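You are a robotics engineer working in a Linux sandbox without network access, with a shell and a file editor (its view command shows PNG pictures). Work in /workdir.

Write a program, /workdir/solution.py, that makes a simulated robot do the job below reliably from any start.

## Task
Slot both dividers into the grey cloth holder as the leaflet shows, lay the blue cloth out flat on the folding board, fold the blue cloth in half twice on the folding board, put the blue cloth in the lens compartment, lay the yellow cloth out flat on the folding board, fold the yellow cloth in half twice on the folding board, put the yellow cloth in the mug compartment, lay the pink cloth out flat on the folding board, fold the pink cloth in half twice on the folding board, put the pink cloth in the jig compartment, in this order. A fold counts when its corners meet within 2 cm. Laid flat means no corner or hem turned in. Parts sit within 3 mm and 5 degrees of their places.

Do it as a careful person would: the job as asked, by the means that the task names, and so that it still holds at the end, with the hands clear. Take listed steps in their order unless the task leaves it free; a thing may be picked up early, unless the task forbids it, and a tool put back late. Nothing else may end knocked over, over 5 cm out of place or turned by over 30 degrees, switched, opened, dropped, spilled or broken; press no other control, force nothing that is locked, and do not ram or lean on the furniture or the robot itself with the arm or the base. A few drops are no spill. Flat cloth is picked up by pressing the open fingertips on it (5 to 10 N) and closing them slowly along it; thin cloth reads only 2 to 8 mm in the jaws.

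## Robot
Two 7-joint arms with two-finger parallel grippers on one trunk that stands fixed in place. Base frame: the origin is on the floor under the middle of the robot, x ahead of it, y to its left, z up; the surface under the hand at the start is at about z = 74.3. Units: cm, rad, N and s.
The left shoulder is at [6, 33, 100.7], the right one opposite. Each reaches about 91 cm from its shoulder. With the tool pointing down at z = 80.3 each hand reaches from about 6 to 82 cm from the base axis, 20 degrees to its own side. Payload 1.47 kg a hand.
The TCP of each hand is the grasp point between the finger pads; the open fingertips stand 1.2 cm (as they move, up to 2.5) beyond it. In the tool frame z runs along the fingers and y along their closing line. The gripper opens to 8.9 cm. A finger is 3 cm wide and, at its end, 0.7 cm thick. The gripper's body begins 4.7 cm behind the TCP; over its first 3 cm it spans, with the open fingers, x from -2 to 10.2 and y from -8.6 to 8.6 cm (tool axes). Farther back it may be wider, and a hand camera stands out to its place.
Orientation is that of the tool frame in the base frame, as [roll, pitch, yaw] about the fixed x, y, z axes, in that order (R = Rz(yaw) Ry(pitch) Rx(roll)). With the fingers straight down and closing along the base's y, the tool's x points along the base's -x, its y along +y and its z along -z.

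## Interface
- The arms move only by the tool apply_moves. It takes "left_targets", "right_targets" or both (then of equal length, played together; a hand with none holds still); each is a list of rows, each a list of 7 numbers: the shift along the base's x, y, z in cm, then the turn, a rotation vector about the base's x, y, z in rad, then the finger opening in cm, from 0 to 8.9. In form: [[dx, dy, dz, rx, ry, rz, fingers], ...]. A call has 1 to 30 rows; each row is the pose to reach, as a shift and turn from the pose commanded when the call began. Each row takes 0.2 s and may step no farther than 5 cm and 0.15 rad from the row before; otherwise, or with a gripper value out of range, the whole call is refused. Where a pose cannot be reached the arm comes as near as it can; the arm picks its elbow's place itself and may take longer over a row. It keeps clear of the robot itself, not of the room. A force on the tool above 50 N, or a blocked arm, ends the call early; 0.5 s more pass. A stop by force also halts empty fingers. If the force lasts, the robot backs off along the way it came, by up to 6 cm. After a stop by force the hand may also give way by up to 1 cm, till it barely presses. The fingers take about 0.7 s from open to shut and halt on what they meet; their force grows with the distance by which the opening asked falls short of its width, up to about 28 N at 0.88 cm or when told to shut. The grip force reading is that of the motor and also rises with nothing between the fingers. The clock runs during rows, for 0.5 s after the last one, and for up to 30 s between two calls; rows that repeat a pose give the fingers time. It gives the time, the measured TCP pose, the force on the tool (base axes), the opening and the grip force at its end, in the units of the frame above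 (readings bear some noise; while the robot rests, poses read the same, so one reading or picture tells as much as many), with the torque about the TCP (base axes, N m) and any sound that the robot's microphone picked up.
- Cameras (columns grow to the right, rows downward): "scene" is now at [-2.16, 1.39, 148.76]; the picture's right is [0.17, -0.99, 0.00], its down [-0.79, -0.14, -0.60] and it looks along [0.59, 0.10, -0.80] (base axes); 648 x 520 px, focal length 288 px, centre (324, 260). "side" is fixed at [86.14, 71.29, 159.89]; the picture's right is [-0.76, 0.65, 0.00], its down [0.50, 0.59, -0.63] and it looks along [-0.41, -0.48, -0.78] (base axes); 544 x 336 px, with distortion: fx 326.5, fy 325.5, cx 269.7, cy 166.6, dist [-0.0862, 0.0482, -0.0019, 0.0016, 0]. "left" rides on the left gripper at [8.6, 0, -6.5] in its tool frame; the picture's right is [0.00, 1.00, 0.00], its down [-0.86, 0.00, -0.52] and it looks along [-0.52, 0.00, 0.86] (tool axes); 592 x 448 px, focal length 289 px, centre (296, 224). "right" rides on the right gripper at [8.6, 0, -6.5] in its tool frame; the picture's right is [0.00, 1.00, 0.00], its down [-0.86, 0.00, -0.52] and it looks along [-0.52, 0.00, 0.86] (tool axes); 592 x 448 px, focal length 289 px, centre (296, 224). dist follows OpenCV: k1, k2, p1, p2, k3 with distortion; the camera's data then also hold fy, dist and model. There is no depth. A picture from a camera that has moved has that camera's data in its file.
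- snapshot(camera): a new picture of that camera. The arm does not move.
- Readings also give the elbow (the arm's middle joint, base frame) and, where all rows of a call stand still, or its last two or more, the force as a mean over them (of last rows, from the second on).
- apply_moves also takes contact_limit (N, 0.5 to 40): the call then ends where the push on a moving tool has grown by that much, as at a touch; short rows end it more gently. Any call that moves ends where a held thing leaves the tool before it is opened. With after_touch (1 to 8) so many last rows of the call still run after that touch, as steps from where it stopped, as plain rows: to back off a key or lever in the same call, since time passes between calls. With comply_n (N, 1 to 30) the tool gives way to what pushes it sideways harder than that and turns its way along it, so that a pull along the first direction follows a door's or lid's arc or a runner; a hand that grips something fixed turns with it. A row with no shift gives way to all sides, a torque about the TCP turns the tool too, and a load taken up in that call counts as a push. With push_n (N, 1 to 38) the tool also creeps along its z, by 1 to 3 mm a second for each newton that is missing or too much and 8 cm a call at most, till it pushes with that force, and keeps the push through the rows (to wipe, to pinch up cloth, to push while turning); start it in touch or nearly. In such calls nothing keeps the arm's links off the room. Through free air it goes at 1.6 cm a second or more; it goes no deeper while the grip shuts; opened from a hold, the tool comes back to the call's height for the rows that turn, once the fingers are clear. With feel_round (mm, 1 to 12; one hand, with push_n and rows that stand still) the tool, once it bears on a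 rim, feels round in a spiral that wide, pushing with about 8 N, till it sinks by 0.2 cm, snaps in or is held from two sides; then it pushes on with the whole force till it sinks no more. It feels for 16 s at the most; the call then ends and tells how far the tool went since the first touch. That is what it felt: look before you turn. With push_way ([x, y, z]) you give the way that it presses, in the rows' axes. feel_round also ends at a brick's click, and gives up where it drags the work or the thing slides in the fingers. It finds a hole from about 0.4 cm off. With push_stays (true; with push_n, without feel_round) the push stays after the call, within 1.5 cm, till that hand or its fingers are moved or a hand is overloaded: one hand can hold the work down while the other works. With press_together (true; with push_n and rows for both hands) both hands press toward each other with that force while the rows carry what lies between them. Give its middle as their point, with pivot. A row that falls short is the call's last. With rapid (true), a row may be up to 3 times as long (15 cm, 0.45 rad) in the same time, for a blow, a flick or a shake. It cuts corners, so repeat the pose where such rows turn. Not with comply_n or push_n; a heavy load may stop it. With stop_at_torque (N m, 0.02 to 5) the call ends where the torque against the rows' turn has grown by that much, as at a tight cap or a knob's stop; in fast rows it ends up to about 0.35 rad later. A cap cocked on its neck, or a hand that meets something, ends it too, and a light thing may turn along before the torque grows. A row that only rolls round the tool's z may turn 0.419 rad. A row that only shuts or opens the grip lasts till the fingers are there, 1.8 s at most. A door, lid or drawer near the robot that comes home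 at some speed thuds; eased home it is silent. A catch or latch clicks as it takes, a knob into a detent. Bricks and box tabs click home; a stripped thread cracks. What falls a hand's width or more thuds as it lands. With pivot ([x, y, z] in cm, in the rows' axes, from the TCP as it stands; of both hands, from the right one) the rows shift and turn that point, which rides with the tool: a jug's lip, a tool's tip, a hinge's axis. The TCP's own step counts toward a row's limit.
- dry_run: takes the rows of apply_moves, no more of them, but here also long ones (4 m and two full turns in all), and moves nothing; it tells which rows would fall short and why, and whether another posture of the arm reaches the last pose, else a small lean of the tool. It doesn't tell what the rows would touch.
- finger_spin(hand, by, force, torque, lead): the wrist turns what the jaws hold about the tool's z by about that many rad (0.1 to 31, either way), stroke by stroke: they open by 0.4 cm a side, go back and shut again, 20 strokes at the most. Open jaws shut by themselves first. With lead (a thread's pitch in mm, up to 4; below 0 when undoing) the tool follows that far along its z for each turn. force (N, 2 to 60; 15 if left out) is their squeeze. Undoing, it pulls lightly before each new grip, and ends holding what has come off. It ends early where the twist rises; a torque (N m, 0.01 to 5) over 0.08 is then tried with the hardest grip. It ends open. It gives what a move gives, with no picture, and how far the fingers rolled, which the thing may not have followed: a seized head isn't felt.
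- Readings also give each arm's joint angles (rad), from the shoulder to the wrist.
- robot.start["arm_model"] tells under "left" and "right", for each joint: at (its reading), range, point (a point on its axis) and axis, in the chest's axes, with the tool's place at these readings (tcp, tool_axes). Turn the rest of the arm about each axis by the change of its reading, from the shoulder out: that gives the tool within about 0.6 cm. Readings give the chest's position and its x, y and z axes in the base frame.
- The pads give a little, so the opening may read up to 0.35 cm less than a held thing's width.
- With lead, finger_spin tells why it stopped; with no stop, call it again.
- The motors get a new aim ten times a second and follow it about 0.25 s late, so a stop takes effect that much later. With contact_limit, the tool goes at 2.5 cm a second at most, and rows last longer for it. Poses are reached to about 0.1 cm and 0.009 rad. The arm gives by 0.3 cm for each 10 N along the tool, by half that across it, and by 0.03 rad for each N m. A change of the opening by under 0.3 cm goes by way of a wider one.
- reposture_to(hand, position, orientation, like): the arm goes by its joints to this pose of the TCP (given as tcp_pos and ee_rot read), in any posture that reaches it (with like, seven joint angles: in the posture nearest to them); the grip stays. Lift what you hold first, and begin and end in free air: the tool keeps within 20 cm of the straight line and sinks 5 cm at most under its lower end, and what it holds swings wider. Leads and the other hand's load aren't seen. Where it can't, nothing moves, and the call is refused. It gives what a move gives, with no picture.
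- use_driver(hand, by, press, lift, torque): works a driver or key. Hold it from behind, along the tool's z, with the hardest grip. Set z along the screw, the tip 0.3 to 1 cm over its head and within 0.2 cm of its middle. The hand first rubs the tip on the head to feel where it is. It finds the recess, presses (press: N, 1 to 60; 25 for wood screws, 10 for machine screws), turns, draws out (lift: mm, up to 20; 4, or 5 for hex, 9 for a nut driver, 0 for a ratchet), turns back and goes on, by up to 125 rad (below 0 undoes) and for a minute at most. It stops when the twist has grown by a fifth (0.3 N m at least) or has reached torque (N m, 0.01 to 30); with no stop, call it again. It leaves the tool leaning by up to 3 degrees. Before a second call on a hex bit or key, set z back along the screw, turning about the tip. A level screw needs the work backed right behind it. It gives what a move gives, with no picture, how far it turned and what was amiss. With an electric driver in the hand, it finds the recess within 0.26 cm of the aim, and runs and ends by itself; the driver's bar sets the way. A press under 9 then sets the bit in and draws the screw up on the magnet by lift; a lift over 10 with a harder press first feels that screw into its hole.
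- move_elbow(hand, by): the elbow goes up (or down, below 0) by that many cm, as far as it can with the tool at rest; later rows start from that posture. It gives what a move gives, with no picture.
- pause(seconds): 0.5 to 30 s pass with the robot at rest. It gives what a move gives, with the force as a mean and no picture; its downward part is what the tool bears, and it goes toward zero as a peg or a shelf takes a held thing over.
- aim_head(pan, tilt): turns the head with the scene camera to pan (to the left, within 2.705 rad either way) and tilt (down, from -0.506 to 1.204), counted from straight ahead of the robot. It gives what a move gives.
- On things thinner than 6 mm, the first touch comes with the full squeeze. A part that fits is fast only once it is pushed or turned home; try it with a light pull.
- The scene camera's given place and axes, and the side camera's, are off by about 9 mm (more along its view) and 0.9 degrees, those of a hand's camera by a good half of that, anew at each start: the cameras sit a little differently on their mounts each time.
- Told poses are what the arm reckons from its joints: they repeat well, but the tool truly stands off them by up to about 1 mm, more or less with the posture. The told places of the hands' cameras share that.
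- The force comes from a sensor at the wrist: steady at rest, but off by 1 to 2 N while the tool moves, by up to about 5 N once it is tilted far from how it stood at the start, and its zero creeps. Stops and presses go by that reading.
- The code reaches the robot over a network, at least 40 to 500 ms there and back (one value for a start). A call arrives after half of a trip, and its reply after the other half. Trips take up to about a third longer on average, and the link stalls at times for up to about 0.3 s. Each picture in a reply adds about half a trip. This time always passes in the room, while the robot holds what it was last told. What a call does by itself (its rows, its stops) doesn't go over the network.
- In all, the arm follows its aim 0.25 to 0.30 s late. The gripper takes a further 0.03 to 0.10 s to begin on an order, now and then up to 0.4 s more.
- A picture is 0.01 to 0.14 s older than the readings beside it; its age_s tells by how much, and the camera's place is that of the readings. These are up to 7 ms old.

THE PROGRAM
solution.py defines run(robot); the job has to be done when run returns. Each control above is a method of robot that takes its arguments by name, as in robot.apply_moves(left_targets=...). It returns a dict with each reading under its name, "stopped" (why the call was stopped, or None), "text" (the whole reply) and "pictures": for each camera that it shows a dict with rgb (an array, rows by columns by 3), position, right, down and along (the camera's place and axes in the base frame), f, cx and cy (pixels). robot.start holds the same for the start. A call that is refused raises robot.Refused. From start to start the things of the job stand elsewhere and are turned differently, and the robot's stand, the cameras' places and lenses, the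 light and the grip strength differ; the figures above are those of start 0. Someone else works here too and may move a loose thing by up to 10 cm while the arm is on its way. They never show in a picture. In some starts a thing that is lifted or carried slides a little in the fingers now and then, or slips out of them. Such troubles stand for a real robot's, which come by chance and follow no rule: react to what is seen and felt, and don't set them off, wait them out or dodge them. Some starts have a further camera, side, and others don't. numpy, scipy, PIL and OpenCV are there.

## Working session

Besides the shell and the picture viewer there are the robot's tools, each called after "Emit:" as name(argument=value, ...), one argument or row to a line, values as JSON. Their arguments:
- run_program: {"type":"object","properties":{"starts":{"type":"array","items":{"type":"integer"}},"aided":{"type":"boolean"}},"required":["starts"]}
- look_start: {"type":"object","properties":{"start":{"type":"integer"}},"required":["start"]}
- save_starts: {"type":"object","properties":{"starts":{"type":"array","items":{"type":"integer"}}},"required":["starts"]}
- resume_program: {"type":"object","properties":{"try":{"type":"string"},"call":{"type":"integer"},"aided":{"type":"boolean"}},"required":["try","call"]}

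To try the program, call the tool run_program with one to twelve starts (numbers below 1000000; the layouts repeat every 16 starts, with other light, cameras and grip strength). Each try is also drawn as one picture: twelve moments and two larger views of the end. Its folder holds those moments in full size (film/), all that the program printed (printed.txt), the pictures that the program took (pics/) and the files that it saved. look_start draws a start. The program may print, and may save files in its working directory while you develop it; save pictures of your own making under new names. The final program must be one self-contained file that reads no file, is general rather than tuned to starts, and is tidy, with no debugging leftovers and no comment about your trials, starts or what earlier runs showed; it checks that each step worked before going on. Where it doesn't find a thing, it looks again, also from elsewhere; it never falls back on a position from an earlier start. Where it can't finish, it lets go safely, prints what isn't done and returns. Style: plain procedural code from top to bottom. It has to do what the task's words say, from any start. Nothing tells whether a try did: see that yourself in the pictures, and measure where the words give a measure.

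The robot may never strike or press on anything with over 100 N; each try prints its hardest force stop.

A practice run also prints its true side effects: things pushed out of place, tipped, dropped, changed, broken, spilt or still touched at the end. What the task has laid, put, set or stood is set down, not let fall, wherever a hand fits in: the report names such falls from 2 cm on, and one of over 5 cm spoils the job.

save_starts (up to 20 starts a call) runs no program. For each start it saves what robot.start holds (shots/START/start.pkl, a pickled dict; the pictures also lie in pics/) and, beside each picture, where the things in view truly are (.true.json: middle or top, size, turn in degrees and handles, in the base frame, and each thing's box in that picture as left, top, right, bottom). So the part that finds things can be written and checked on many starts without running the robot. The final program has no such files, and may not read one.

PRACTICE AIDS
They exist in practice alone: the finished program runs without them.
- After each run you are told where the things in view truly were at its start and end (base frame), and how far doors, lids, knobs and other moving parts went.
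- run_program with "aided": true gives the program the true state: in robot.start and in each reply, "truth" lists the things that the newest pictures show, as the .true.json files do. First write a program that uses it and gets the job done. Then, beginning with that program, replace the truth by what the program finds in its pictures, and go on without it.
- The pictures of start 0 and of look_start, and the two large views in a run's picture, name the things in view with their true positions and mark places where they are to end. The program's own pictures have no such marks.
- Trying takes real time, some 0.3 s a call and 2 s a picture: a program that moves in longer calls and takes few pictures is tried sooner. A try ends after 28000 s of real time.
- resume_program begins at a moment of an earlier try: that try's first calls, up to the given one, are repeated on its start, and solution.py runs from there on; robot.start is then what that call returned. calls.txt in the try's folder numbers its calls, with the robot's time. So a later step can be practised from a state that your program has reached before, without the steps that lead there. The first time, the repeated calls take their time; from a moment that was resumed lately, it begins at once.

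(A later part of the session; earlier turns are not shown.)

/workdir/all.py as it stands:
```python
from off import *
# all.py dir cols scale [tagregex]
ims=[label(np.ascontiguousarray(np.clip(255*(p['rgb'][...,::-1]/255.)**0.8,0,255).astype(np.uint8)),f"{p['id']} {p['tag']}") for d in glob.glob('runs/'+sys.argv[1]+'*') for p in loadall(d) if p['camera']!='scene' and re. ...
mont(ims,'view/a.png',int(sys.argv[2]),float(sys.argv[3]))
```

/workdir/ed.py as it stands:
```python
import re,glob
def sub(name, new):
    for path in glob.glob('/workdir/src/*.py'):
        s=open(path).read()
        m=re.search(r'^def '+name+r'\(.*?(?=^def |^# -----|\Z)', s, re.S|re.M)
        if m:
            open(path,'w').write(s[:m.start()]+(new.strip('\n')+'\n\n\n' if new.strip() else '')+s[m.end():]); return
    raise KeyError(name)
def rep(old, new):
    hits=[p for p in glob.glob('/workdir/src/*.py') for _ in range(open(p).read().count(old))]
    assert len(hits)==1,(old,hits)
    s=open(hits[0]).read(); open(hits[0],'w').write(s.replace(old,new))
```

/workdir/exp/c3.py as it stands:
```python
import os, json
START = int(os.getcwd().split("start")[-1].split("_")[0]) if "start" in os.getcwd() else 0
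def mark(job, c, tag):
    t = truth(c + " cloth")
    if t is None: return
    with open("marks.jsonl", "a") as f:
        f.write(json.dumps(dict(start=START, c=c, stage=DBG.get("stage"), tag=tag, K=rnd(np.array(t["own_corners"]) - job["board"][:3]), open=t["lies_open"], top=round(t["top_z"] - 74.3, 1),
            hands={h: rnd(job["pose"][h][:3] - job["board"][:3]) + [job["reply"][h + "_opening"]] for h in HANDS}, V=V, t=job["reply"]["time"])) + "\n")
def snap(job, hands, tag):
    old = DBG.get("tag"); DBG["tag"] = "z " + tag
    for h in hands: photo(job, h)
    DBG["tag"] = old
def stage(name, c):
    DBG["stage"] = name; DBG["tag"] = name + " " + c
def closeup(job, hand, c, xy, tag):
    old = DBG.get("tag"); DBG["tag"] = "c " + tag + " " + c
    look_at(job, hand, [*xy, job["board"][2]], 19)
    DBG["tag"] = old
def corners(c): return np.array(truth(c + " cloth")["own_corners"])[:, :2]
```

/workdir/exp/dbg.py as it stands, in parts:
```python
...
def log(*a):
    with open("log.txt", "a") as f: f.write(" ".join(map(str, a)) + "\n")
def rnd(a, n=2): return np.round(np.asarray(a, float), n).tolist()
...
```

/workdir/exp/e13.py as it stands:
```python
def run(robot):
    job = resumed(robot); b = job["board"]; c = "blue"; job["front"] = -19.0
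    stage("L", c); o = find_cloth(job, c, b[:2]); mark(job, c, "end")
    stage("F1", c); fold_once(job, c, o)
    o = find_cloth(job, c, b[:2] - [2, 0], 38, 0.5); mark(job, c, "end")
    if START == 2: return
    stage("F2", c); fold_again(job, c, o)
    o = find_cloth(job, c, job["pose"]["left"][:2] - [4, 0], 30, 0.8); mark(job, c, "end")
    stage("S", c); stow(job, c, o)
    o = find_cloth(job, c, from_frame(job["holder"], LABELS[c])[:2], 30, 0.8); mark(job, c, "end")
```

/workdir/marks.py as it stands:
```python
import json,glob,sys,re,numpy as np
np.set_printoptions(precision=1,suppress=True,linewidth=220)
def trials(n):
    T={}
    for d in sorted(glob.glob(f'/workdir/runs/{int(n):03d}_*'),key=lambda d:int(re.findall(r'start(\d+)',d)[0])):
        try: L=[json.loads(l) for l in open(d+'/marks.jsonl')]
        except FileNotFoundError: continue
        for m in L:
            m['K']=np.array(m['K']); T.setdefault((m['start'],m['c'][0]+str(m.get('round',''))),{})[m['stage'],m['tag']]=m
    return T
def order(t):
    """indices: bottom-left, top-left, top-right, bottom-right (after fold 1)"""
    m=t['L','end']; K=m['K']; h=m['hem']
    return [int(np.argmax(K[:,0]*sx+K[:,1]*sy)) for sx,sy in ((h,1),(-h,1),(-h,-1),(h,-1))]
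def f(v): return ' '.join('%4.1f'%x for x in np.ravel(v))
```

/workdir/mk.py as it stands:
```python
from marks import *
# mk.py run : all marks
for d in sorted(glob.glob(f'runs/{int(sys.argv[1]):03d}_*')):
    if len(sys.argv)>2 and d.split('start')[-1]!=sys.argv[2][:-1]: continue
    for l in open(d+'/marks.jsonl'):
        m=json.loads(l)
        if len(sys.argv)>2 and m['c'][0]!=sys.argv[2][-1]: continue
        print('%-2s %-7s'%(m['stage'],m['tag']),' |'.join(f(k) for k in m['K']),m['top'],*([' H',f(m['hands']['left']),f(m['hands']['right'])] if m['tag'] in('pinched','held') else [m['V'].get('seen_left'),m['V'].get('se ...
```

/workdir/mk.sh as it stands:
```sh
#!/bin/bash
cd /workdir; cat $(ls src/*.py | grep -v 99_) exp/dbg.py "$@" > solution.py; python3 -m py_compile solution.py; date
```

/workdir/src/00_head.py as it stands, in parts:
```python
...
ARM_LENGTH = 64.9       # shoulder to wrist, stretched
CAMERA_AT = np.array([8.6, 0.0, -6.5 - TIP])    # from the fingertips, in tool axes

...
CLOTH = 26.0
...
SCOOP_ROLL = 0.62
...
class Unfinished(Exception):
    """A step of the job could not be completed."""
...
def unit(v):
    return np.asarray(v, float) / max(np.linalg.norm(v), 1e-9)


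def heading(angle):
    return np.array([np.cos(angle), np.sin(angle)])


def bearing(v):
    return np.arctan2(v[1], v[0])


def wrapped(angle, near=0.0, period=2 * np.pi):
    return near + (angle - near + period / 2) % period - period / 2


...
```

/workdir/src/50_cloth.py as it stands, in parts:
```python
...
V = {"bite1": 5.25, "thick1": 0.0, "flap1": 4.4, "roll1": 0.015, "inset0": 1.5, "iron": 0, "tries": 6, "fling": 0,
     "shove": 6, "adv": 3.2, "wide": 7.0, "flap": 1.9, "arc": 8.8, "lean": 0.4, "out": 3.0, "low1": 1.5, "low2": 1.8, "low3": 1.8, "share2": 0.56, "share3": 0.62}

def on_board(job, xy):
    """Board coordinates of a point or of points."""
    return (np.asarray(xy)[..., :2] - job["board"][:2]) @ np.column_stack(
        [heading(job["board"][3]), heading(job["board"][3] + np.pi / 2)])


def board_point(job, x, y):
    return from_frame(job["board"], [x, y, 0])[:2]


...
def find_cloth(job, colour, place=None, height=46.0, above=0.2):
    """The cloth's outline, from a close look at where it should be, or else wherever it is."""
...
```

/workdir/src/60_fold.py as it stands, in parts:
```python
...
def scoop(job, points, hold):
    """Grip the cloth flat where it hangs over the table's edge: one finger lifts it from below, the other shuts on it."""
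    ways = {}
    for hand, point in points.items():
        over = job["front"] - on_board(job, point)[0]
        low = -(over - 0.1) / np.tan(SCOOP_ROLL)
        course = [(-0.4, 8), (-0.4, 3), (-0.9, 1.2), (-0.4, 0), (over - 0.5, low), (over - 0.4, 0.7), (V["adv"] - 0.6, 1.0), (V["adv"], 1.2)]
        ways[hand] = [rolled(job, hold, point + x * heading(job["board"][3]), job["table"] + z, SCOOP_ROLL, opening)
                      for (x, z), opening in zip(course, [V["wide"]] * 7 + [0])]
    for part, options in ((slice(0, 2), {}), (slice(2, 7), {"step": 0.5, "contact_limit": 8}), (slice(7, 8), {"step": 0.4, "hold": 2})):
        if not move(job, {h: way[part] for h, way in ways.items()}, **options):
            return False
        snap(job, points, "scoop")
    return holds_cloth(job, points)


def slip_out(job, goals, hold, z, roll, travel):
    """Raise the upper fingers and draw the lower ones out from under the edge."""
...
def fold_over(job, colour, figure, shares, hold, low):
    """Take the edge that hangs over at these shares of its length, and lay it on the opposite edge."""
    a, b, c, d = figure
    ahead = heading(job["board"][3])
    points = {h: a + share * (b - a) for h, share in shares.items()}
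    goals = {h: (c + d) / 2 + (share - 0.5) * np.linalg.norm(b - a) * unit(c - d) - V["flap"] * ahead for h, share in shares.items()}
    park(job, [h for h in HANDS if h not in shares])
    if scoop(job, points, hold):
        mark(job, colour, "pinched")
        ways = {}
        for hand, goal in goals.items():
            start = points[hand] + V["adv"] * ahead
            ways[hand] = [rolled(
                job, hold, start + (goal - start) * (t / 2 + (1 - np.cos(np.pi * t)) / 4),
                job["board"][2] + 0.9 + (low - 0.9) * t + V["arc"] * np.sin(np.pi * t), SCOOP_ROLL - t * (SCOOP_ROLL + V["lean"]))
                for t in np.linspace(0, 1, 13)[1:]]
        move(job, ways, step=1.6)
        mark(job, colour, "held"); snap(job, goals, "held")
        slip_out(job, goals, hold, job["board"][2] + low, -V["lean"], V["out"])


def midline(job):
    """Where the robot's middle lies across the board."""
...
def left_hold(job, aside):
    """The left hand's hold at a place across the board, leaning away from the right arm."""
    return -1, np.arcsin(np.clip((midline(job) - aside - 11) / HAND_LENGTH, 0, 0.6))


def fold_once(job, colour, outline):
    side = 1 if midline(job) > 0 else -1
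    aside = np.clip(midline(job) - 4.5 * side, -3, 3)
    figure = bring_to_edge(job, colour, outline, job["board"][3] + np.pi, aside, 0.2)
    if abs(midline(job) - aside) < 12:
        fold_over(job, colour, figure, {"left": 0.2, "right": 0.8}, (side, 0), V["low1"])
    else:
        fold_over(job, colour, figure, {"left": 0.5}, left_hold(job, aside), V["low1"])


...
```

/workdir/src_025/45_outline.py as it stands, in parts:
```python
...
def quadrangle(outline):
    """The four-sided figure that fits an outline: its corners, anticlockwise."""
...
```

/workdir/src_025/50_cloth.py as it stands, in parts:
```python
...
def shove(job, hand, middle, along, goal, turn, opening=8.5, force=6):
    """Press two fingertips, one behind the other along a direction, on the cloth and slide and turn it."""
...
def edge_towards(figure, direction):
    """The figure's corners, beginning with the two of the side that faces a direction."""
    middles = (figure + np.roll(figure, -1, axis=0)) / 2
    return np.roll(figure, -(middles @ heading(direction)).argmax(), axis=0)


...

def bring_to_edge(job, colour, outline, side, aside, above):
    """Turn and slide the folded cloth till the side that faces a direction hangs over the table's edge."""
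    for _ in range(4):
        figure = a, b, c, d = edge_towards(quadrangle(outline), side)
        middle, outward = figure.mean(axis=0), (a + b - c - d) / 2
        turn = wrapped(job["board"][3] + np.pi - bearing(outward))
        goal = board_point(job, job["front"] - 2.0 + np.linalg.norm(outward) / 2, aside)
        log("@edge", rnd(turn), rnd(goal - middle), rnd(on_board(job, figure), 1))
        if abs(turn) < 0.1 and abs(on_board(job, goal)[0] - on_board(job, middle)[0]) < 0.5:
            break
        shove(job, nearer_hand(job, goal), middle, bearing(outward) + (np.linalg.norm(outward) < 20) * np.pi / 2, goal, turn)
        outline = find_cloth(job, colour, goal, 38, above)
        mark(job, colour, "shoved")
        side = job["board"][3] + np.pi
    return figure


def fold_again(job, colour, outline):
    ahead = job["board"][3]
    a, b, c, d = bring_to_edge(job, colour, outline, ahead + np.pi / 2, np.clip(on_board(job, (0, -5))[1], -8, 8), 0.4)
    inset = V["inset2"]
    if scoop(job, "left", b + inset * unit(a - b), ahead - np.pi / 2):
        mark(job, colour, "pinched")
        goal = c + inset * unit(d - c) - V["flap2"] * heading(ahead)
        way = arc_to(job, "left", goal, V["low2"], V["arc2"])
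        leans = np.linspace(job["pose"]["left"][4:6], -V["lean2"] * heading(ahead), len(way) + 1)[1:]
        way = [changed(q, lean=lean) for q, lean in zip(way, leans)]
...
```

```bash
cd /workdir && for r in 26 27; do python3 mk.py $r; grep -h '!!\|@edge' runs/0$r*/log.txt | grep -v 'held thing' | cut -c1-330; done; python3 all.py '02[67]' 6 0.42
```

```text
L  end     12.8 -12.9  0.1 |12.7 12.6  0.1 |-12.8 12.5  0.1 |-11.1 -12.3  0.2 1.1
F1 shoved   3.5 -13.0  0.1 | 4.5 12.5  0.1 |-20.9 13.3 -1.2 |-19.2 -11.1 -1.8 0.7
F1 shoved   1.6 -13.8  0.1 | 3.9 11.6  0.1 |-20.6 13.8 -2.4 |-18.7 -10.5 -3.3 0.7
F1 shoved   0.4 -14.1  0.1 | 2.8 11.2  0.1 |-20.6 13.6 -3.6 |-18.6 -10.7 -4.3 0.7
F1 shoved  -0.7 -13.7  0.1 | 1.2 11.7  0.1 |-20.3 13.6 -5.4 |-18.4 -10.7 -5.4 0.7
F1 end     -0.7 -13.7  0.1 | 1.2 11.7  0.1 |-20.3 13.6 -5.4 |-18.4 -10.7 -5.4 0.7
F2 shoved  -19.8 -5.4 -0.4 | 2.4  6.7  0.1 |-14.3 26.3 -0.2 |-20.1  4.9 -4.2 3.6
F2 shoved  -20.1 -8.5 -0.9 | 1.5  4.7  0.1 |-15.6 23.8 -0.2 |-19.7  3.4 -7.9 2.5
F2 shoved  -20.3 -9.7 -1.8 | 0.6  3.7  0.1 |-17.0 22.5 -0.1 |-19.5  2.4 -9.3 1.9
F2 shoved  -19.8 -9.6 -2.6 | 0.1  3.7  0.1 |-17.3 22.6 -0.1 |-20.0  2.0 -9.5 1.7
F2 pinched -19.7 -9.0 -3.8 |-0.5  3.1  0.1 |-17.4 22.5 -0.1 |-19.6  2.2 -9.6 2.0  H -17.3  2.9  0.9  0.2 -3.1 -35.9 29.9  8.9
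F2 held    -18.4  0.7 -0.2 |-5.6  3.2  0.1 |-19.8 19.3 -0.5 |-20.5 10.6 -2.8 4.4  H -9.3 11.9  1.8  0.2 -3.1 -35.9 29.9  8.9
F2 end     -18.3  1.0 -0.2 |-5.5  2.9  0.1 |-19.4 19.5 -0.3 |-20.3 10.5 -2.5 4.7
S  shoved  -19.8 12.8 -4.2 |-20.3  0.6 -1.6 |-4.4 13.9  0.1 |-13.0 16.2  0.0 4.3
S  shoved  -19.3 14.1 -5.2 |-19.8  2.2 -3.4 |-5.0 14.6  0.1 |-13.6 17.4 -0.2 4.2
@edge -0.06 [-8.94, 0.7] [[-12.8, 12.4], [-11.3, -12.5], [12.4, -12.7], [12.3, 12.5]]
@edge -0.06 [-1.07, -0.19] [[-20.6, 13.1], [-19.2, -11.5], [3.3, -12.9], [4.2, 12.4]]
@edge -0.01 [-1.18, -0.32] [[-20.0, 13.5], [-19.6, -11.1], [1.4, -13.7], [3.6, 11.6]]
@edge 0.01 [-1.49, 0.22] [[-19.4, 13.2], [-19.7, -11.5], [0.2, -14.0], [2.6, 11.2]]
@edge -1.47 [-4.9, 10.38] [[-19.0, -11.8], [-0.9, -13.5], [0.9, 11.5], [-18.9, 13.4]]
@edge 0.02 [-1.32, -2.69] [[-19.5, 19.9], [-19.9, -5.2], [2.2, 6.8], [-14.2, 25.7]]
@edge 0.01 [-0.79, -1.43] [[-20.0, 20.4], [-20.4, -8.4], [1.3, 4.8], [-15.7, 23.3]]
@edge 0.0 [-0.57, 0.02] [[-20.4, 18.3], [-20.5, -9.3], [0.4, 3.8], [-17.4, 22.3]]
@edge -1.75 [-1.13, -1.9] [[-18.2, 1.5], [-5.5, 3.9], [-9.5, 15.8], [-22.3, 17.4]]
@edge -0.04 [-1.28, 1.19] [[-19.9, 11.7], [-19.5, 0.4], [-8.4, 2.8], [-4.3, 14.6]]
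@edge 0.92 [-3.01, 0.84] [[-9.4, 16.6], [-21.3, 7.5], [-13.5, 0.6], [-5.0, 15.1]]
L  end     12.4 -14.7  0.5 |12.7 10.5  0.1 |-12.6 10.9  0.1 |-12.7 -13.4  1.2 1.2
F1 shoved   4.8 -10.1  0.5 | 4.6 15.1  0.1 |-20.8 14.9 -0.7 |-20.7 -9.2  0.4 0.7
F1 end      4.8 -10.1  0.5 | 4.6 15.1  0.1 |-20.8 14.9 -0.7 |-20.7 -9.2  0.4 0.7
@edge 0.02 [-8.16, 4.35] [[-12.6, 11.1], [-13.1, -13.5], [12.1, -14.6], [12.5, 10.4]]
@edge 0.0 [-0.26, 0.33] [[-20.7, 14.6], [-20.7, -9.3], [4.6, -10.1], [4.6, 15.0]]
  #12 [fold_over>scoop] t=200.8 | l [22.92, -18.16, 87.34, -1.57, 0.53, -0.3] F=[0.1, 0.4, -0.3] o=6.97 g=0.0 !! left hand out of reach, approached as far as the arm can: row 6 (row 6: the arm would meet the other arm; short by 3.7 cm and 0.122 rad)
```

View /workdir/view/a.png

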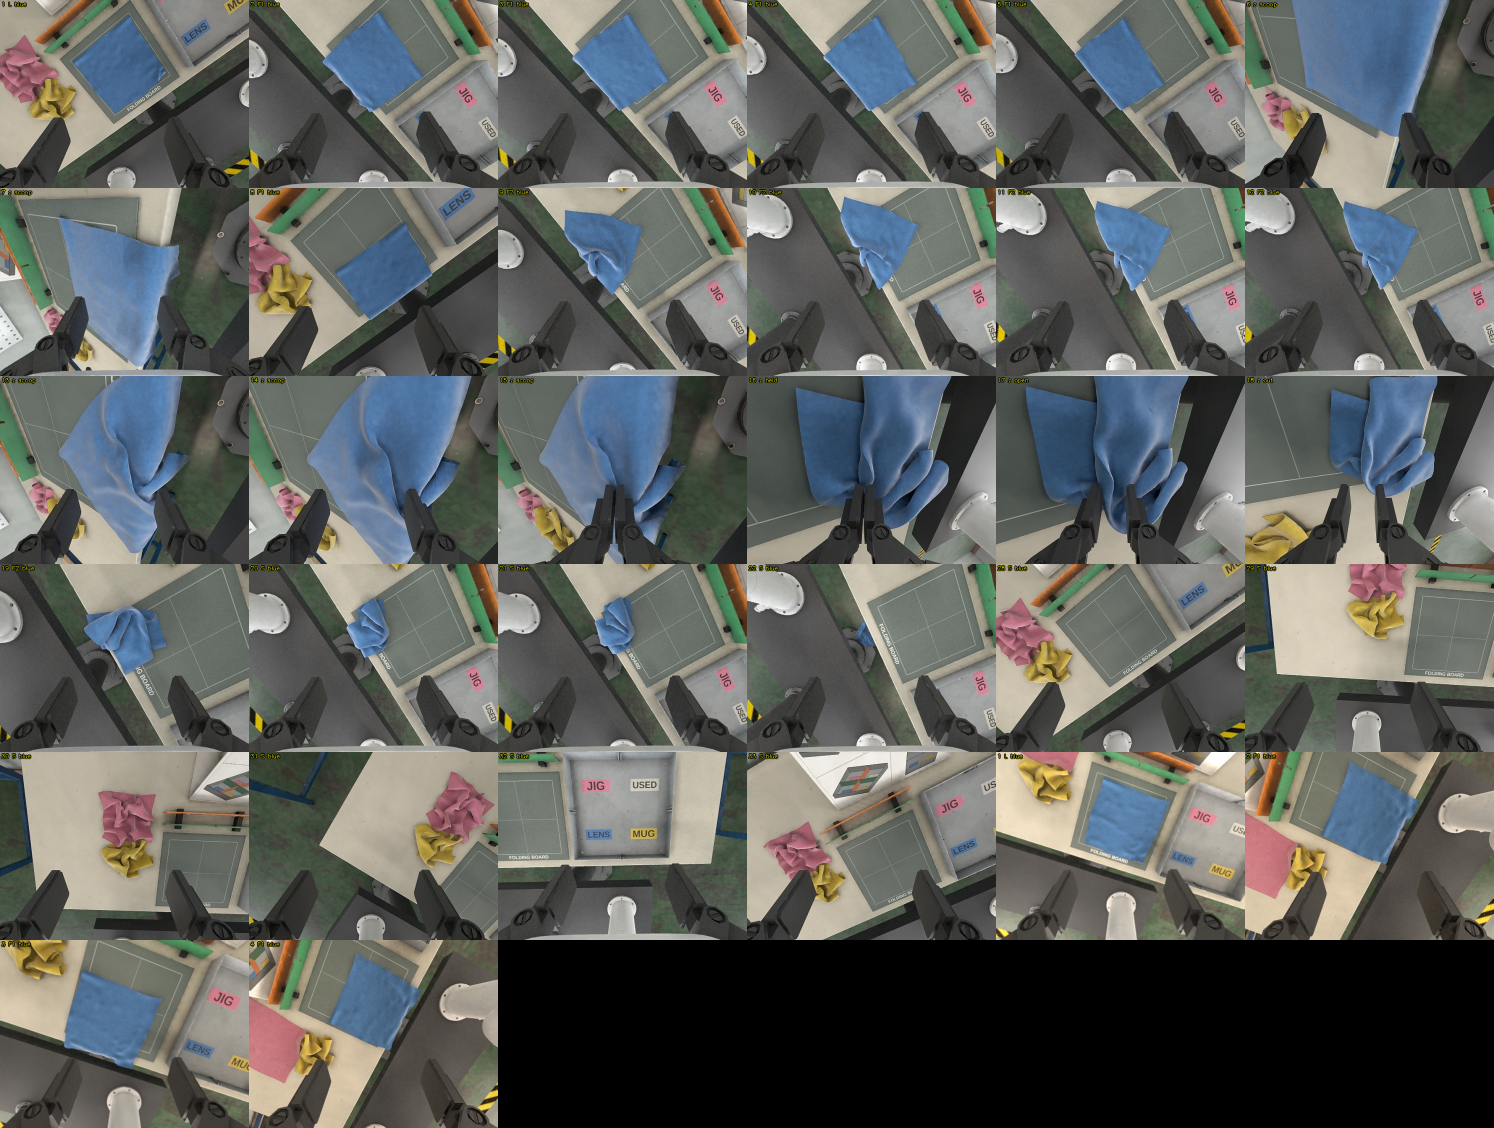

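```bash
cd /workdir && grep -h 'scoop\]' runs/026*/log.txt | head -3 | cut -c1-400; grep -n '' runs/026_start8/calls.txt | sed -n '84,96p' | cut -c1-100
```

```text
  #36 [fold_over>scoop] t=252.2 | l [28.52, 11.52, 79.32, -1.52, 0.59, -0.01] F=[14.6, 6.7, 7.9] o=7.01 g=0.0 | r [27.29, -3.25, 78.76, -1.54, 0.65, 0.02] F=[-13.8, -6.7, -8.0] o=7.04 g=0.1
  #39 [fold_over>scoop] t=254.2 | l [28.23, 11.65, 78.5, -1.51, 0.58, -0.01] F=[0.4, 0.0, 0.5] o=7.01 g=0.0 | r [27.04, -3.26, 78.05, -1.53, 0.66, 0.01] F=[0.7, 0.1, -0.6] o=7.04 g=0.0 TOUCH
  #77 [fold_over>scoop] t=336.3 | l [26.91, 6.29, 78.95, -1.57, 0.62, -0.0] F=[0.7, 0.1, 0.4] o=7.04 g=0.1
84:84 178.9 s apply_moves
85:85 179.1 s snapshot
86:86 182.4 s apply_moves
87:87 185.4 s apply_moves
88:88 187.3 s apply_moves
89:89 190.5 s apply_moves
90:90 194.0 s apply_moves
91:91 195.5 s apply_moves
92:92 197.3 s apply_moves
93:93 200.0 s apply_moves
94:94 200.2 s snapshot
95:95 202.7 s apply_moves
96:96 203.8 s apply_moves
```

```bash
cd /workdir; python3 - <<'E'
from ed import *
sub('bring_to_edge','''
def bring_to_edge(job, colour, outline, side, aside, above):
    """Turn and slide the cloth till the side that faces a direction hangs over the table's edge.

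    Gives its corners, with the two that droop reckoned from the far ones, or None."""
    a, b, c, d = edge_towards(quadrangle(outline), side)
    left, right = np.linalg.norm(a - d), np.linalg.norm(b - c)
    lengthwise = left > 1.5 * np.linalg.norm(a - b)
    inside = 12.0 if lengthwise else 6.8
    goal = board_point(job, job["front"] - V["over"] + inside, aside)
    for _ in range(4):
        outward = bearing(b - a) - np.pi / 2
        turn = wrapped(job["board"][3] + np.pi - outward)
        point = (a + b) / 2 - inside * heading(outward)
        log("@edge", rnd(turn), rnd(goal - point), rnd(on_board(job, [a, b, c, d]), 1))
        if abs(turn) < 0.05 and np.all(np.abs(on_board(job, goal) - on_board(job, point)) < (0.35, 1.5)):
            return a, b, c, d
        shove(job, point, outward + (not lengthwise) * np.pi / 2, goal, turn)
        outline = find_cloth(job, colour, goal + (left / 2 - inside) * heading(job["board"][3]), 42, above)
        mark(job, colour, "shoved")
        a, b, c, d = edge_towards(quadrangle(outline), job["board"][3] + np.pi)
        if max(abs(np.linalg.norm(a - d) - left), abs(np.linalg.norm(b - c) - right)) > 2.5:
            break
        a, b = d + left * unit(a - d), c + right * unit(b - c)
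    return None
''')
rep('{"left": 0.2, "right": 0.8}','{"left": 0.15, "right": 0.85}')
rep('4.5 * side, -3, 3)','4.7 * side, -4, 3)')
rep('aside - 11) / HAND','aside - 8) / HAND')
rep('"shove": 6,','"shove": 6, "over": 2.0,')
E
./mk.sh exp/c3.py exp/known.py exp/e13.py
```

```text
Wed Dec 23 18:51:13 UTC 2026
```

Emit:
resume_program(
  try="018_start8",
  call=83,
  aided=true,
)

```text
start 8: the program crashed; ended at 268 s after 44 calls; force stops 0; side effects: none; picture: runs/028_start8/film.png
truly, at the start (base frame, cm): green divider middle [64.0, 3.5, 76.6], turned -90.0 degrees; orange divider middle [68.0, 3.5, 76.6], turned -90.0 degrees; blue cloth middle [39.4, 35.0, 75.8], its own corners [[47.2, 26.9, 74.3], [49.6, 44.0, 75.1], [32.3, 44.8, 76.7], [32.8, 24.0, 74.2]], 47% lying open; folding board top [45.0, 3.5, 74.3], turned 90.0 degrees; lens compartment top [38.9, -24.9, 74.4], turned 90.0 degrees; yellow cloth middle [49.8, 33.5, 75.5], its own corners [[44.5, 24.3, 74.1], [53.7, 24.6, 74.1], [55.0, 40.8, 74.1], [44.6, 39.2, 74.1]], 31% lying open; mug compartment top [38.9, -42.1, 74.4], turned 90.0 degrees; pink cloth middle [65.4, 33.6, 75.3], its own corners [[74.3, 23.5, 74.1], [73.8, 44.3, 74.1], [57.9, 42.8, 74.1], [55.9, 25.4, 74.1]], 50% lying open; jig compartment top [56.1, -24.9, 74.4], turned 90.0 degrees; leaflet middle [81.6, -9.6, 87.3], turned -92.0 degrees
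truly, at the end (base frame, cm): green divider middle [64.0, 3.5, 76.6], turned -90.0 degrees; orange divider middle [68.0, 3.5, 76.6], turned -90.0 degrees; blue cloth middle [33.4, 11.7, 73.6], its own corners [[24.6, -4.5, 73.6], [48.8, 3.7, 74.4], [40.3, 27.9, 74.1], [26.3, 17.7, 66.1]], 85% lying open; folding board top [45.0, 3.5, 74.3], turned 90.0 degrees; lens compartment top [38.9, -24.9, 74.4], turned 90.0 degrees; yellow cloth middle [50.4, 32.5, 75.3], its own corners [[51.6, 22.5, 74.1], [56.7, 24.8, 74.1], [55.0, 41.0, 74.1], [43.2, 35.9, 74.2]], 33% lying open; mug compartment top [38.9, -42.1, 74.4], turned 90.0 degrees; pink cloth middle [65.4, 33.6, 75.3], its own corners [[74.3, 23.5, 74.1], [73.8, 44.3, 74.1], [57.9, 42.8, 74.1], [56.7, 23.7, 74.1]], 51% lying open; jig compartment top [56.1, -24.9, 74.4], turned 90.0 degrees
Traceback (most recent call last):
  File "solution.py", line 1462, in run
    stage("F2", c); fold_again(job, c, o)
                    ~~~~~~~~~~^^^^^^^^^^^
  File "solution.py", line 1344, in fold_again
    fold_over(job, colour, figure, {"left": V["share2"]}, left_hold(job, aside), V["low2"])
    ~~~~~~~~~^^^^^^^^^^^^^^^^^^^^^^^^^^^^^^^^^^^^^^^^^^^^^^^^^^^^^^^^^^^^^^^^^^^^^^^^^^^^^^
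  File "solution.py", line 1302, in fold_over
    a, b, c, d = figure
    ^^^^^^^^^^
TypeError: cannot unpack non-iterable NoneType object
```

Emit:
resume_program(
  try="018_start2",
  call=84,
  aided=true,
)

```text
start 2: the program ran to its end; ended at 213 s after 18 calls; force stops 0; side effects: none; picture: runs/029_start2/film.png
truly, at the start (base frame, cm): green divider middle [59.0, -21.5, 76.6], turned -90.0 degrees; orange divider middle [63.0, -21.5, 76.6], turned -90.0 degrees; blue cloth middle [33.3, 11.3, 75.5], its own corners [[40.1, 2.5, 77.0], [45.5, 19.4, 74.2], [25.6, 20.7, 74.1], [27.1, 0.8, 74.3]], 44% lying open; folding board top [40.0, -21.5, 74.3], turned 90.0 degrees; lens compartment top [33.9, -49.9, 74.4], turned 90.0 degrees; yellow cloth middle [44.8, 8.5, 75.5], its own corners [[39.1, -0.5, 74.1], [48.6, -0.4, 74.1], [50.0, 15.8, 74.1], [39.6, 14.1, 74.1]], 31% lying open; mug compartment top [33.9, -67.1, 74.4], turned 90.0 degrees; pink cloth middle [63.1, 11.5, 74.2], its own corners [[75.2, -3.1, 74.1], [77.8, 22.6, 74.2], [51.7, 25.6, 74.1], [49.7, 0.0, 76.1]], 100% lying open; jig compartment top [51.1, -49.9, 74.4], turned 90.0 degrees; leaflet middle [75.1, -25.8, 87.3], turned -92.0 degrees
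truly, at the end (base frame, cm): green divider middle [59.0, -21.5, 76.6], turned -90.0 degrees; orange divider middle [63.0, -21.5, 76.6], turned -90.0 degrees; blue cloth middle [31.5, -18.8, 74.3], its own corners [[44.6, -31.7, 74.8], [44.7, -6.5, 74.4], [19.3, -6.5, 73.7], [19.0, -30.5, 74.2]], 97% lying open; folding board top [40.0, -21.5, 74.3], turned 90.0 degrees; lens compartment top [33.9, -49.9, 74.4], turned 90.0 degrees; yellow cloth middle [44.7, 8.0, 75.4], its own corners [[44.3, -1.5, 74.1], [48.8, -0.4, 74.1], [50.1, 16.1, 74.1], [38.2, 12.1, 74.2]], 32% lying open; mug compartment top [33.9, -67.1, 74.4], turned 90.0 degrees; pink cloth middle [63.1, 11.5, 74.1], its own corners [[75.2, -3.1, 74.1], [77.8, 22.6, 74.2], [51.7, 25.6, 74.1], [49.9, 0.0, 76.2]], 100% lying open; jig compartment top [51.1, -49.9, 74.4], turned 90.0 degrees
```

```bash
cd /workdir && for r in 28 29; do python3 mk.py $r; grep -h '!!\|@edge' runs/0$r*/log.txt | grep -v 'held thing' | cut -c1-330; done; python3 all.py '02[89]' 7 0.38
```

```text
L  end     12.8 -12.9  0.1 |12.7 12.6  0.1 |-12.8 12.5  0.1 |-11.1 -12.3  0.2 1.1
F1 shoved   3.6 -12.7  0.1 | 4.6 12.8  0.1 |-20.9 13.6 -1.0 |-19.0 -10.4 -1.3 1.0
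F1 shoved   3.2 -12.9  0.1 | 4.2 12.6  0.1 |-20.9 13.5 -1.7 |-19.2 -10.9 -2.1 0.7
F1 end      3.2 -12.9  0.1 | 4.2 12.6  0.1 |-20.8 13.6 -1.8 |-19.2 -11.1 -2.1 0.7
F2 shoved  -20.3 -8.0 -0.7 | 3.9  0.2  0.1 |-4.6 24.4 -0.2 |-18.6 14.2 -8.2 0.7
@edge -0.06 [-8.9, 0.88] [[-12.8, 12.4], [-11.4, -12.5], [12.5, -12.7], [12.3, 12.5]]
@edge -0.02 [-0.43, -0.2] [[-20.8, 13.4], [-20.3, -10.9], [3.4, -12.6], [4.3, 12.8]]
@edge -0.01 [-0.01, 0.06] [[-21.1, 13.4], [-20.8, -11.2], [2.9, -12.8], [3.9, 12.6]]
  #29 [find_cloth>park] t=232.5 | r [28.25, -6.05, 77.29, -1.46, 0.58, 0.0] F=[0.6, 0.2, -0.5] o=1.27 g=0.0 !! right hand out of reach, approached as far as the arm can: row 2 (row 2: the arm would meet the robot's body; short by 3.2 cm and 0.122 rad)
@edge -1.3 [-7.8, 7.5] [[-19.5, -6.4], [3.0, -12.7], [3.9, 12.4], [-20.1, 13.3]]
L  end     12.4 -14.7  0.5 |12.7 10.5  0.1 |-12.6 10.9  0.1 |-12.7 -13.4  1.2 1.2
F1 shoved   4.6 -10.2  0.5 | 4.7 15.0  0.1 |-20.7 15.0 -0.6 |-21.0 -9.0 -0.1 0.7
F1 end      4.6 -10.2  0.5 | 4.7 15.0  0.1 |-20.7 15.0 -0.6 |-21.0 -9.0 -0.1 0.7
@edge 0.02 [-8.16, 4.35] [[-12.6, 11.1], [-13.1, -13.5], [12.1, -14.6], [12.5, 10.4]]
@edge 0.01 [-0.33, 0.21] [[-20.5, 14.7], [-20.8, -9.0], [4.4, -10.1], [4.6, 14.9]]
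  #12 [fold_over>scoop] t=200.4 | l [22.98, -17.97, 87.35, -1.61, 0.51, -0.4] F=[-0.5, 0.5, -0.5] o=7.0 g=0.0 !! left hand out of reach, approached as far as the arm can: row 6 (row 6: the arm would meet the other arm; short by 3.7 cm and 0.122 rad)
```

View /workdir/view/a.png

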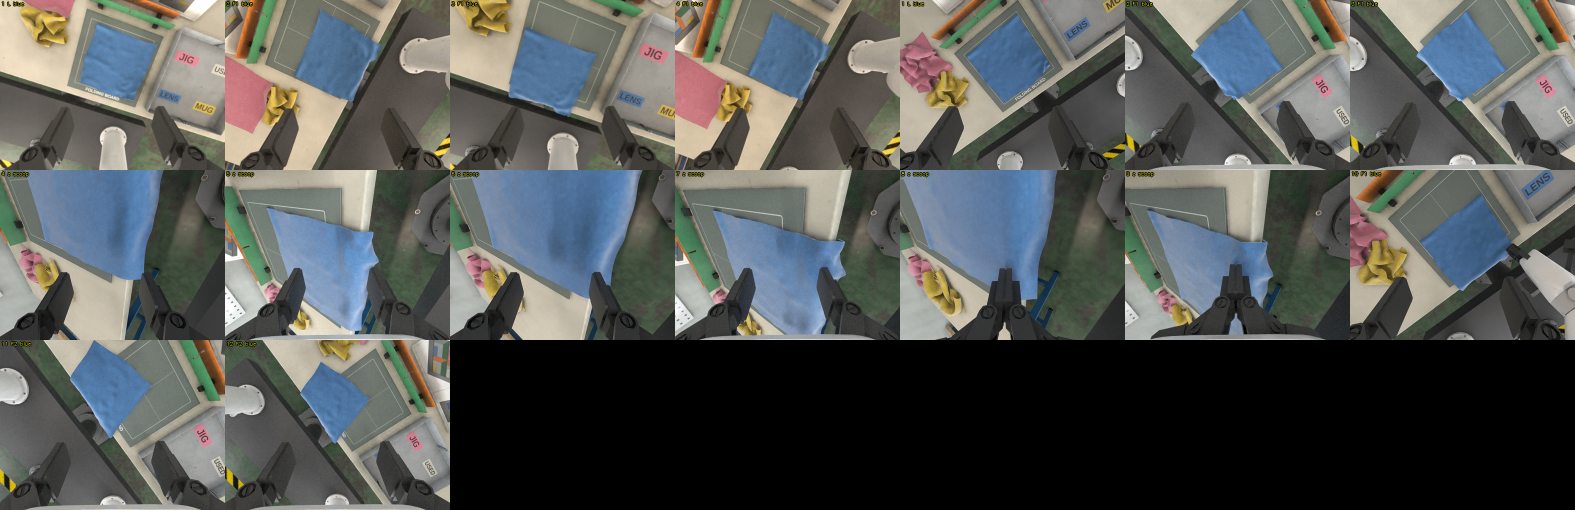

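```bash
cd /workdir && python3 - <<'E'
from ed import *
rep('''    lengthwise = left > 1.5''','''    if above < 0.3:
        left = right = CLOTH - 0.2
    lengthwise = left > 1.5''')
rep('np.linalg.norm(b - c) - right)) > 2.5','np.linalg.norm(b - c) - right)) > 3.5')
rep('''[(-0.4, 8), (-0.4, 3), (-0.9, 1.2), (-0.4, 0), (over - 0.5, low), (over - 0.4, 0.7),''','''[(7, 6), (-0.4, 3), (-0.9, 1.2), (-0.4, -room), (over - 0.35, low - room), (over - 0.3, 0.7),''')
rep('''        course = [(7, 6)''','''        room = np.clip(point[0] - PLATFORM - 3, 0, 1)
        course = [(7, 6)''')
rep('CAMERA_AT =','PLATFORM = 16.1         # front edge of the plate that the arms stand on\nCAMERA_AT =')
rep('"adv": 3.2, "wide": 7.0, "flap": 1.9','"adv": 2.7, "wide": 8.2, "flap": 1.4')
rep('''        slip_out(job, goals, hold, job["board"][2] + low, -V["lean"], V["out"])
''','''        slip_out(job, goals, hold, job["board"][2] + low, -V["lean"], V["out"])
    else:
        raise Unfinished("no grip")
''')
E
./mk.sh exp/c3.py exp/known.py exp/e13.py
```

```text
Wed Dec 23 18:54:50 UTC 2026
```

Emit:
resume_program(
  try="018_start8",
  call=83,
  aided=true,
)

```text
start 8: the program crashed; ended at 212 s after 19 calls; force stops 0; side effects: none; picture: runs/030_start8/film.png
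truly, at the start (base frame, cm): green divider middle [64.0, 3.5, 76.6], turned -90.0 degrees; orange divider middle [68.0, 3.5, 76.6], turned -90.0 degrees; blue cloth middle [39.4, 35.0, 75.8], its own corners [[47.2, 26.9, 74.3], [49.6, 44.0, 75.1], [32.3, 44.8, 76.7], [32.8, 24.0, 74.2]], 47% lying open; folding board top [45.0, 3.5, 74.3], turned 90.0 degrees; lens compartment top [38.9, -24.9, 74.4], turned 90.0 degrees; yellow cloth middle [49.8, 33.5, 75.5], its own corners [[44.5, 24.3, 74.1], [53.7, 24.6, 74.1], [55.0, 40.8, 74.1], [44.6, 39.2, 74.1]], 31% lying open; mug compartment top [38.9, -42.1, 74.4], turned 90.0 degrees; pink cloth middle [65.4, 33.6, 75.3], its own corners [[74.3, 23.5, 74.1], [73.8, 44.3, 74.1], [57.9, 42.8, 74.1], [55.9, 25.4, 74.1]], 50% lying open; jig compartment top [56.1, -24.9, 74.4], turned 90.0 degrees; leaflet middle [81.6, -9.6, 87.3], turned -92.0 degrees
truly, at the end (base frame, cm): green divider middle [64.0, 3.5, 76.6], turned -90.0 degrees; orange divider middle [68.0, 3.5, 76.6], turned -90.0 degrees; blue cloth middle [36.5, 4.4, 74.3], its own corners [[48.4, -9.3, 74.4], [50.0, 16.2, 74.4], [24.4, 17.5, 73.8], [25.8, -6.9, 72.9]], 97% lying open; folding board top [45.0, 3.5, 74.3], turned 90.0 degrees; lens compartment top [38.9, -24.9, 74.4], turned 90.0 degrees; yellow cloth middle [50.4, 32.5, 75.3], its own corners [[51.6, 22.5, 74.1], [56.7, 24.8, 74.1], [55.0, 41.0, 74.1], [43.2, 35.9, 74.2]], 33% lying open; mug compartment top [38.9, -42.1, 74.4], turned 90.0 degrees; pink cloth middle [65.4, 33.6, 75.3], its own corners [[74.3, 23.5, 74.1], [73.8, 44.3, 74.1], [57.9, 42.8, 74.1], [56.7, 23.7, 74.1]], 51% lying open; jig compartment top [56.1, -24.9, 74.4], turned 90.0 degrees
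Traceback (most recent call last):
  File "solution.py", line 1465, in run
    stage("F1", c); fold_once(job, c, o)
                    ~~~~~~~~~^^^^^^^^^^^
  File "solution.py", line 1342, in fold_once
    fold_over(job, colour, figure, {"left": 0.15, "right": 0.85}, (side, 0), V["low1"])
    ~~~~~~~~~^^^^^^^^^^^^^^^^^^^^^^^^^^^^^^^^^^^^^^^^^^^^^^^^^^^^^^^^^^^^^^^^^^^^^^^^^^
  File "solution.py", line 1306, in fold_over
    a, b, c, d = figure
    ^^^^^^^^^^
TypeError: cannot unpack non-iterable NoneType object
```

Emit:
resume_program(
  try="018_start2",
  call=84,
  aided=true,
)

```text
start 2: the program crashed; ended at 205 s after 14 calls; force stops 0; side effects: cl lens cloth is still touched; picture: runs/031_start2/film.png
truly, at the start (base frame, cm): green divider middle [59.0, -21.5, 76.6], turned -90.0 degrees; orange divider middle [63.0, -21.5, 76.6], turned -90.0 degrees; blue cloth middle [33.3, 11.3, 75.5], its own corners [[40.1, 2.5, 77.0], [45.5, 19.4, 74.2], [25.6, 20.7, 74.1], [27.1, 0.8, 74.3]], 44% lying open; folding board top [40.0, -21.5, 74.3], turned 90.0 degrees; lens compartment top [33.9, -49.9, 74.4], turned 90.0 degrees; yellow cloth middle [44.8, 8.5, 75.5], its own corners [[39.1, -0.5, 74.1], [48.6, -0.4, 74.1], [50.0, 15.8, 74.1], [39.6, 14.1, 74.1]], 31% lying open; mug compartment top [33.9, -67.1, 74.4], turned 90.0 degrees; pink cloth middle [63.1, 11.5, 74.2], its own corners [[75.2, -3.1, 74.1], [77.8, 22.6, 74.2], [51.7, 25.6, 74.1], [49.7, 0.0, 76.1]], 100% lying open; jig compartment top [51.1, -49.9, 74.4], turned 90.0 degrees; leaflet middle [75.1, -25.8, 87.3], turned -92.0 degrees
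truly, at the end (base frame, cm): green divider middle [59.0, -21.5, 76.6], turned -90.0 degrees; orange divider middle [63.0, -21.5, 76.6], turned -90.0 degrees; blue cloth middle [31.5, -18.8, 74.3], its own corners [[44.8, -31.6, 74.8], [44.6, -6.4, 74.4], [19.2, -6.6, 73.5], [19.2, -30.8, 74.5]], 98% lying open; folding board top [40.0, -21.5, 74.3], turned 90.0 degrees; lens compartment top [33.9, -49.9, 74.4], turned 90.0 degrees; yellow cloth middle [44.7, 8.0, 75.4], its own corners [[44.3, -1.5, 74.1], [48.8, -0.4, 74.1], [50.1, 16.1, 74.1], [38.2, 12.1, 74.2]], 32% lying open; mug compartment top [33.9, -67.1, 74.4], turned 90.0 degrees; pink cloth middle [63.1, 11.5, 74.1], its own corners [[75.2, -3.1, 74.1], [77.8, 22.6, 74.2], [51.7, 25.6, 74.1], [49.9, 0.0, 76.2]], 100% lying open; jig compartment top [51.1, -49.9, 74.4], turned 90.0 degrees
Traceback (most recent call last):
  File "solution.py", line 1465, in run
    stage("F1", c); fold_once(job, c, o)
                    ~~~~~~~~~^^^^^^^^^^^
  File "solution.py", line 1344, in fold_once
    fold_over(job, colour, figure, {"left": 0.5}, left_hold(job, aside), V["low1"])
    ~~~~~~~~~^^^^^^^^^^^^^^^^^^^^^^^^^^^^^^^^^^^^^^^^^^^^^^^^^^^^^^^^^^^^^^^^^^^^^^
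  File "solution.py", line 1324, in fold_over
    raise Unfinished("no grip")
<run_path>.Unfinished: no grip
```

```bash
cd /workdir && for r in 30 31; do python3 mk.py $r; grep -h '!!\|@edge' runs/0$r*/log.txt | grep -v 'held thing' | cut -c1-330; done; python3 all.py '03[01]' 7 0.38
```

```text
L  end     12.8 -12.9  0.1 |12.7 12.6  0.1 |-12.8 12.5  0.1 |-11.1 -12.3  0.2 1.1
F1 shoved   3.5 -12.9  0.1 | 4.6 12.5  0.1 |-20.9 13.6 -1.0 |-19.2 -10.9 -1.9 0.7
F1 shoved   3.5 -12.8  0.1 | 5.1 12.7  0.1 |-20.5 14.0 -0.5 |-19.1 -10.4 -1.4 0.9
@edge -0.06 [-8.9, 0.88] [[-12.8, 12.4], [-11.4, -12.5], [12.5, -12.7], [12.3, 12.5]]
@edge 0.04 [0.96, 0.31] [[-21.5, 13.4], [-22.4, -11.0], [3.3, -12.8], [4.3, 12.5]]
L  end     12.4 -14.7  0.5 |12.7 10.5  0.1 |-12.6 10.9  0.1 |-12.7 -13.4  1.2 1.2
F1 shoved   4.8 -10.1  0.5 | 4.6 15.1  0.1 |-20.8 14.9 -0.7 |-20.8 -9.3  0.3 0.7
@edge 0.02 [-8.16, 4.35] [[-12.6, 11.1], [-13.1, -13.5], [12.1, -14.6], [12.5, 10.4]]
@edge -0.0 [0.21, 0.3] [[-21.2, 14.7], [-21.2, -9.3], [4.6, -10.1], [4.6, 14.9]]
  #14 [fold_over>scoop] t=205.2 | l [23.38, -18.86, 74.18, -1.7, 0.59, -0.43] F=[-0.7, 0.7, 0.0] o=8.23 g=0.0 !! left hand out of reach, approached as far as the arm can: row 14 (row 14: the arm would meet the robot's body; short by 0.6 cm and 0.0 rad)
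```

View /workdir/view/a.png

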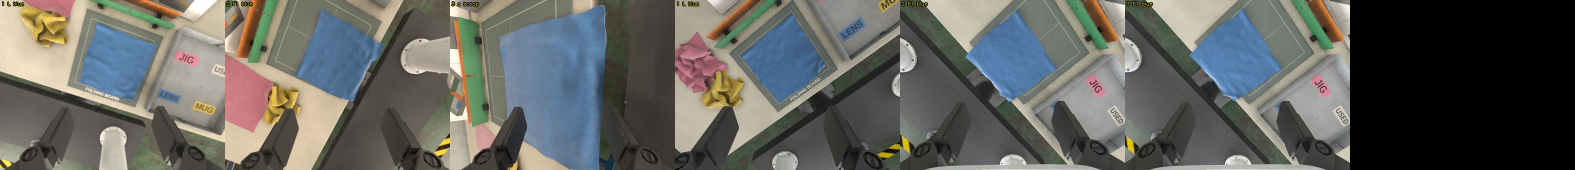

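```bash
cd /workdir && python3 - <<'E'
from ed import *
rep('''outward = bearing(b - a) - np.pi / 2
        turn''','''outward = bearing(a + b - c - d) if lengthwise else bearing(c - d) - np.pi / 2
        turn''')
rep('''low = -(over - 0.1) / np.tan(SCOOP_ROLL)''','''low = 1.5 * np.sin(hold[1]) - (over - 0.3) / np.tan(SCOOP_ROLL)''')
rep('"over": 2.0','"over": 1.8')
E
./mk.sh exp/c3.py exp/known.py exp/e13.py
```

```text
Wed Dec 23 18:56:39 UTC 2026
```

Emit:
resume_program(
  try="018_start8",
  call=83,
  aided=true,
)

```text
start 8: the program crashed; ended at 240 s after 35 calls; force stops 0; side effects: none; picture: runs/032_start8/film.png
truly, at the start (base frame, cm): green divider middle [64.0, 3.5, 76.6], turned -90.0 degrees; orange divider middle [68.0, 3.5, 76.6], turned -90.0 degrees; blue cloth middle [39.4, 35.0, 75.8], its own corners [[47.2, 26.9, 74.3], [49.6, 44.0, 75.1], [32.3, 44.8, 76.7], [32.8, 24.0, 74.2]], 47% lying open; folding board top [45.0, 3.5, 74.3], turned 90.0 degrees; lens compartment top [38.9, -24.9, 74.4], turned 90.0 degrees; yellow cloth middle [49.8, 33.5, 75.5], its own corners [[44.5, 24.3, 74.1], [53.7, 24.6, 74.1], [55.0, 40.8, 74.1], [44.6, 39.2, 74.1]], 31% lying open; mug compartment top [38.9, -42.1, 74.4], turned 90.0 degrees; pink cloth middle [65.4, 33.6, 75.3], its own corners [[74.3, 23.5, 74.1], [73.8, 44.3, 74.1], [57.9, 42.8, 74.1], [55.9, 25.4, 74.1]], 50% lying open; jig compartment top [56.1, -24.9, 74.4], turned 90.0 degrees; leaflet middle [81.6, -9.6, 87.3], turned -92.0 degrees
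truly, at the end (base frame, cm): green divider middle [64.0, 3.5, 76.6], turned -90.0 degrees; orange divider middle [68.0, 3.5, 76.6], turned -90.0 degrees; blue cloth middle [37.3, 4.7, 74.4], its own corners [[50.1, -8.3, 74.4], [49.9, 17.3, 74.4], [24.6, 17.2, 74.0], [25.9, -7.4, 74.1]], 99% lying open; folding board top [45.0, 3.5, 74.3], turned 90.0 degrees; lens compartment top [38.9, -24.9, 74.4], turned 90.0 degrees; yellow cloth middle [50.4, 32.5, 75.3], its own corners [[51.6, 22.5, 74.1], [56.7, 24.8, 74.1], [55.0, 41.0, 74.1], [43.2, 35.9, 74.2]], 33% lying open; mug compartment top [38.9, -42.1, 74.4], turned 90.0 degrees; pink cloth middle [65.4, 33.6, 75.3], its own corners [[74.3, 23.5, 74.1], [73.8, 44.3, 74.1], [57.9, 42.8, 74.1], [56.7, 23.7, 74.1]], 51% lying open; jig compartment top [56.1, -24.9, 74.4], turned 90.0 degrees
Traceback (most recent call last):
  File "solution.py", line 1465, in run
    stage("F1", c); fold_once(job, c, o)
                    ~~~~~~~~~^^^^^^^^^^^
  File "solution.py", line 1342, in fold_once
    fold_over(job, colour, figure, {"left": 0.15, "right": 0.85}, (side, 0), V["low1"])
    ~~~~~~~~~^^^^^^^^^^^^^^^^^^^^^^^^^^^^^^^^^^^^^^^^^^^^^^^^^^^^^^^^^^^^^^^^^^^^^^^^^^
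  File "solution.py", line 1306, in fold_over
    a, b, c, d = figure
    ^^^^^^^^^^
TypeError: cannot unpack non-iterable NoneType object
```

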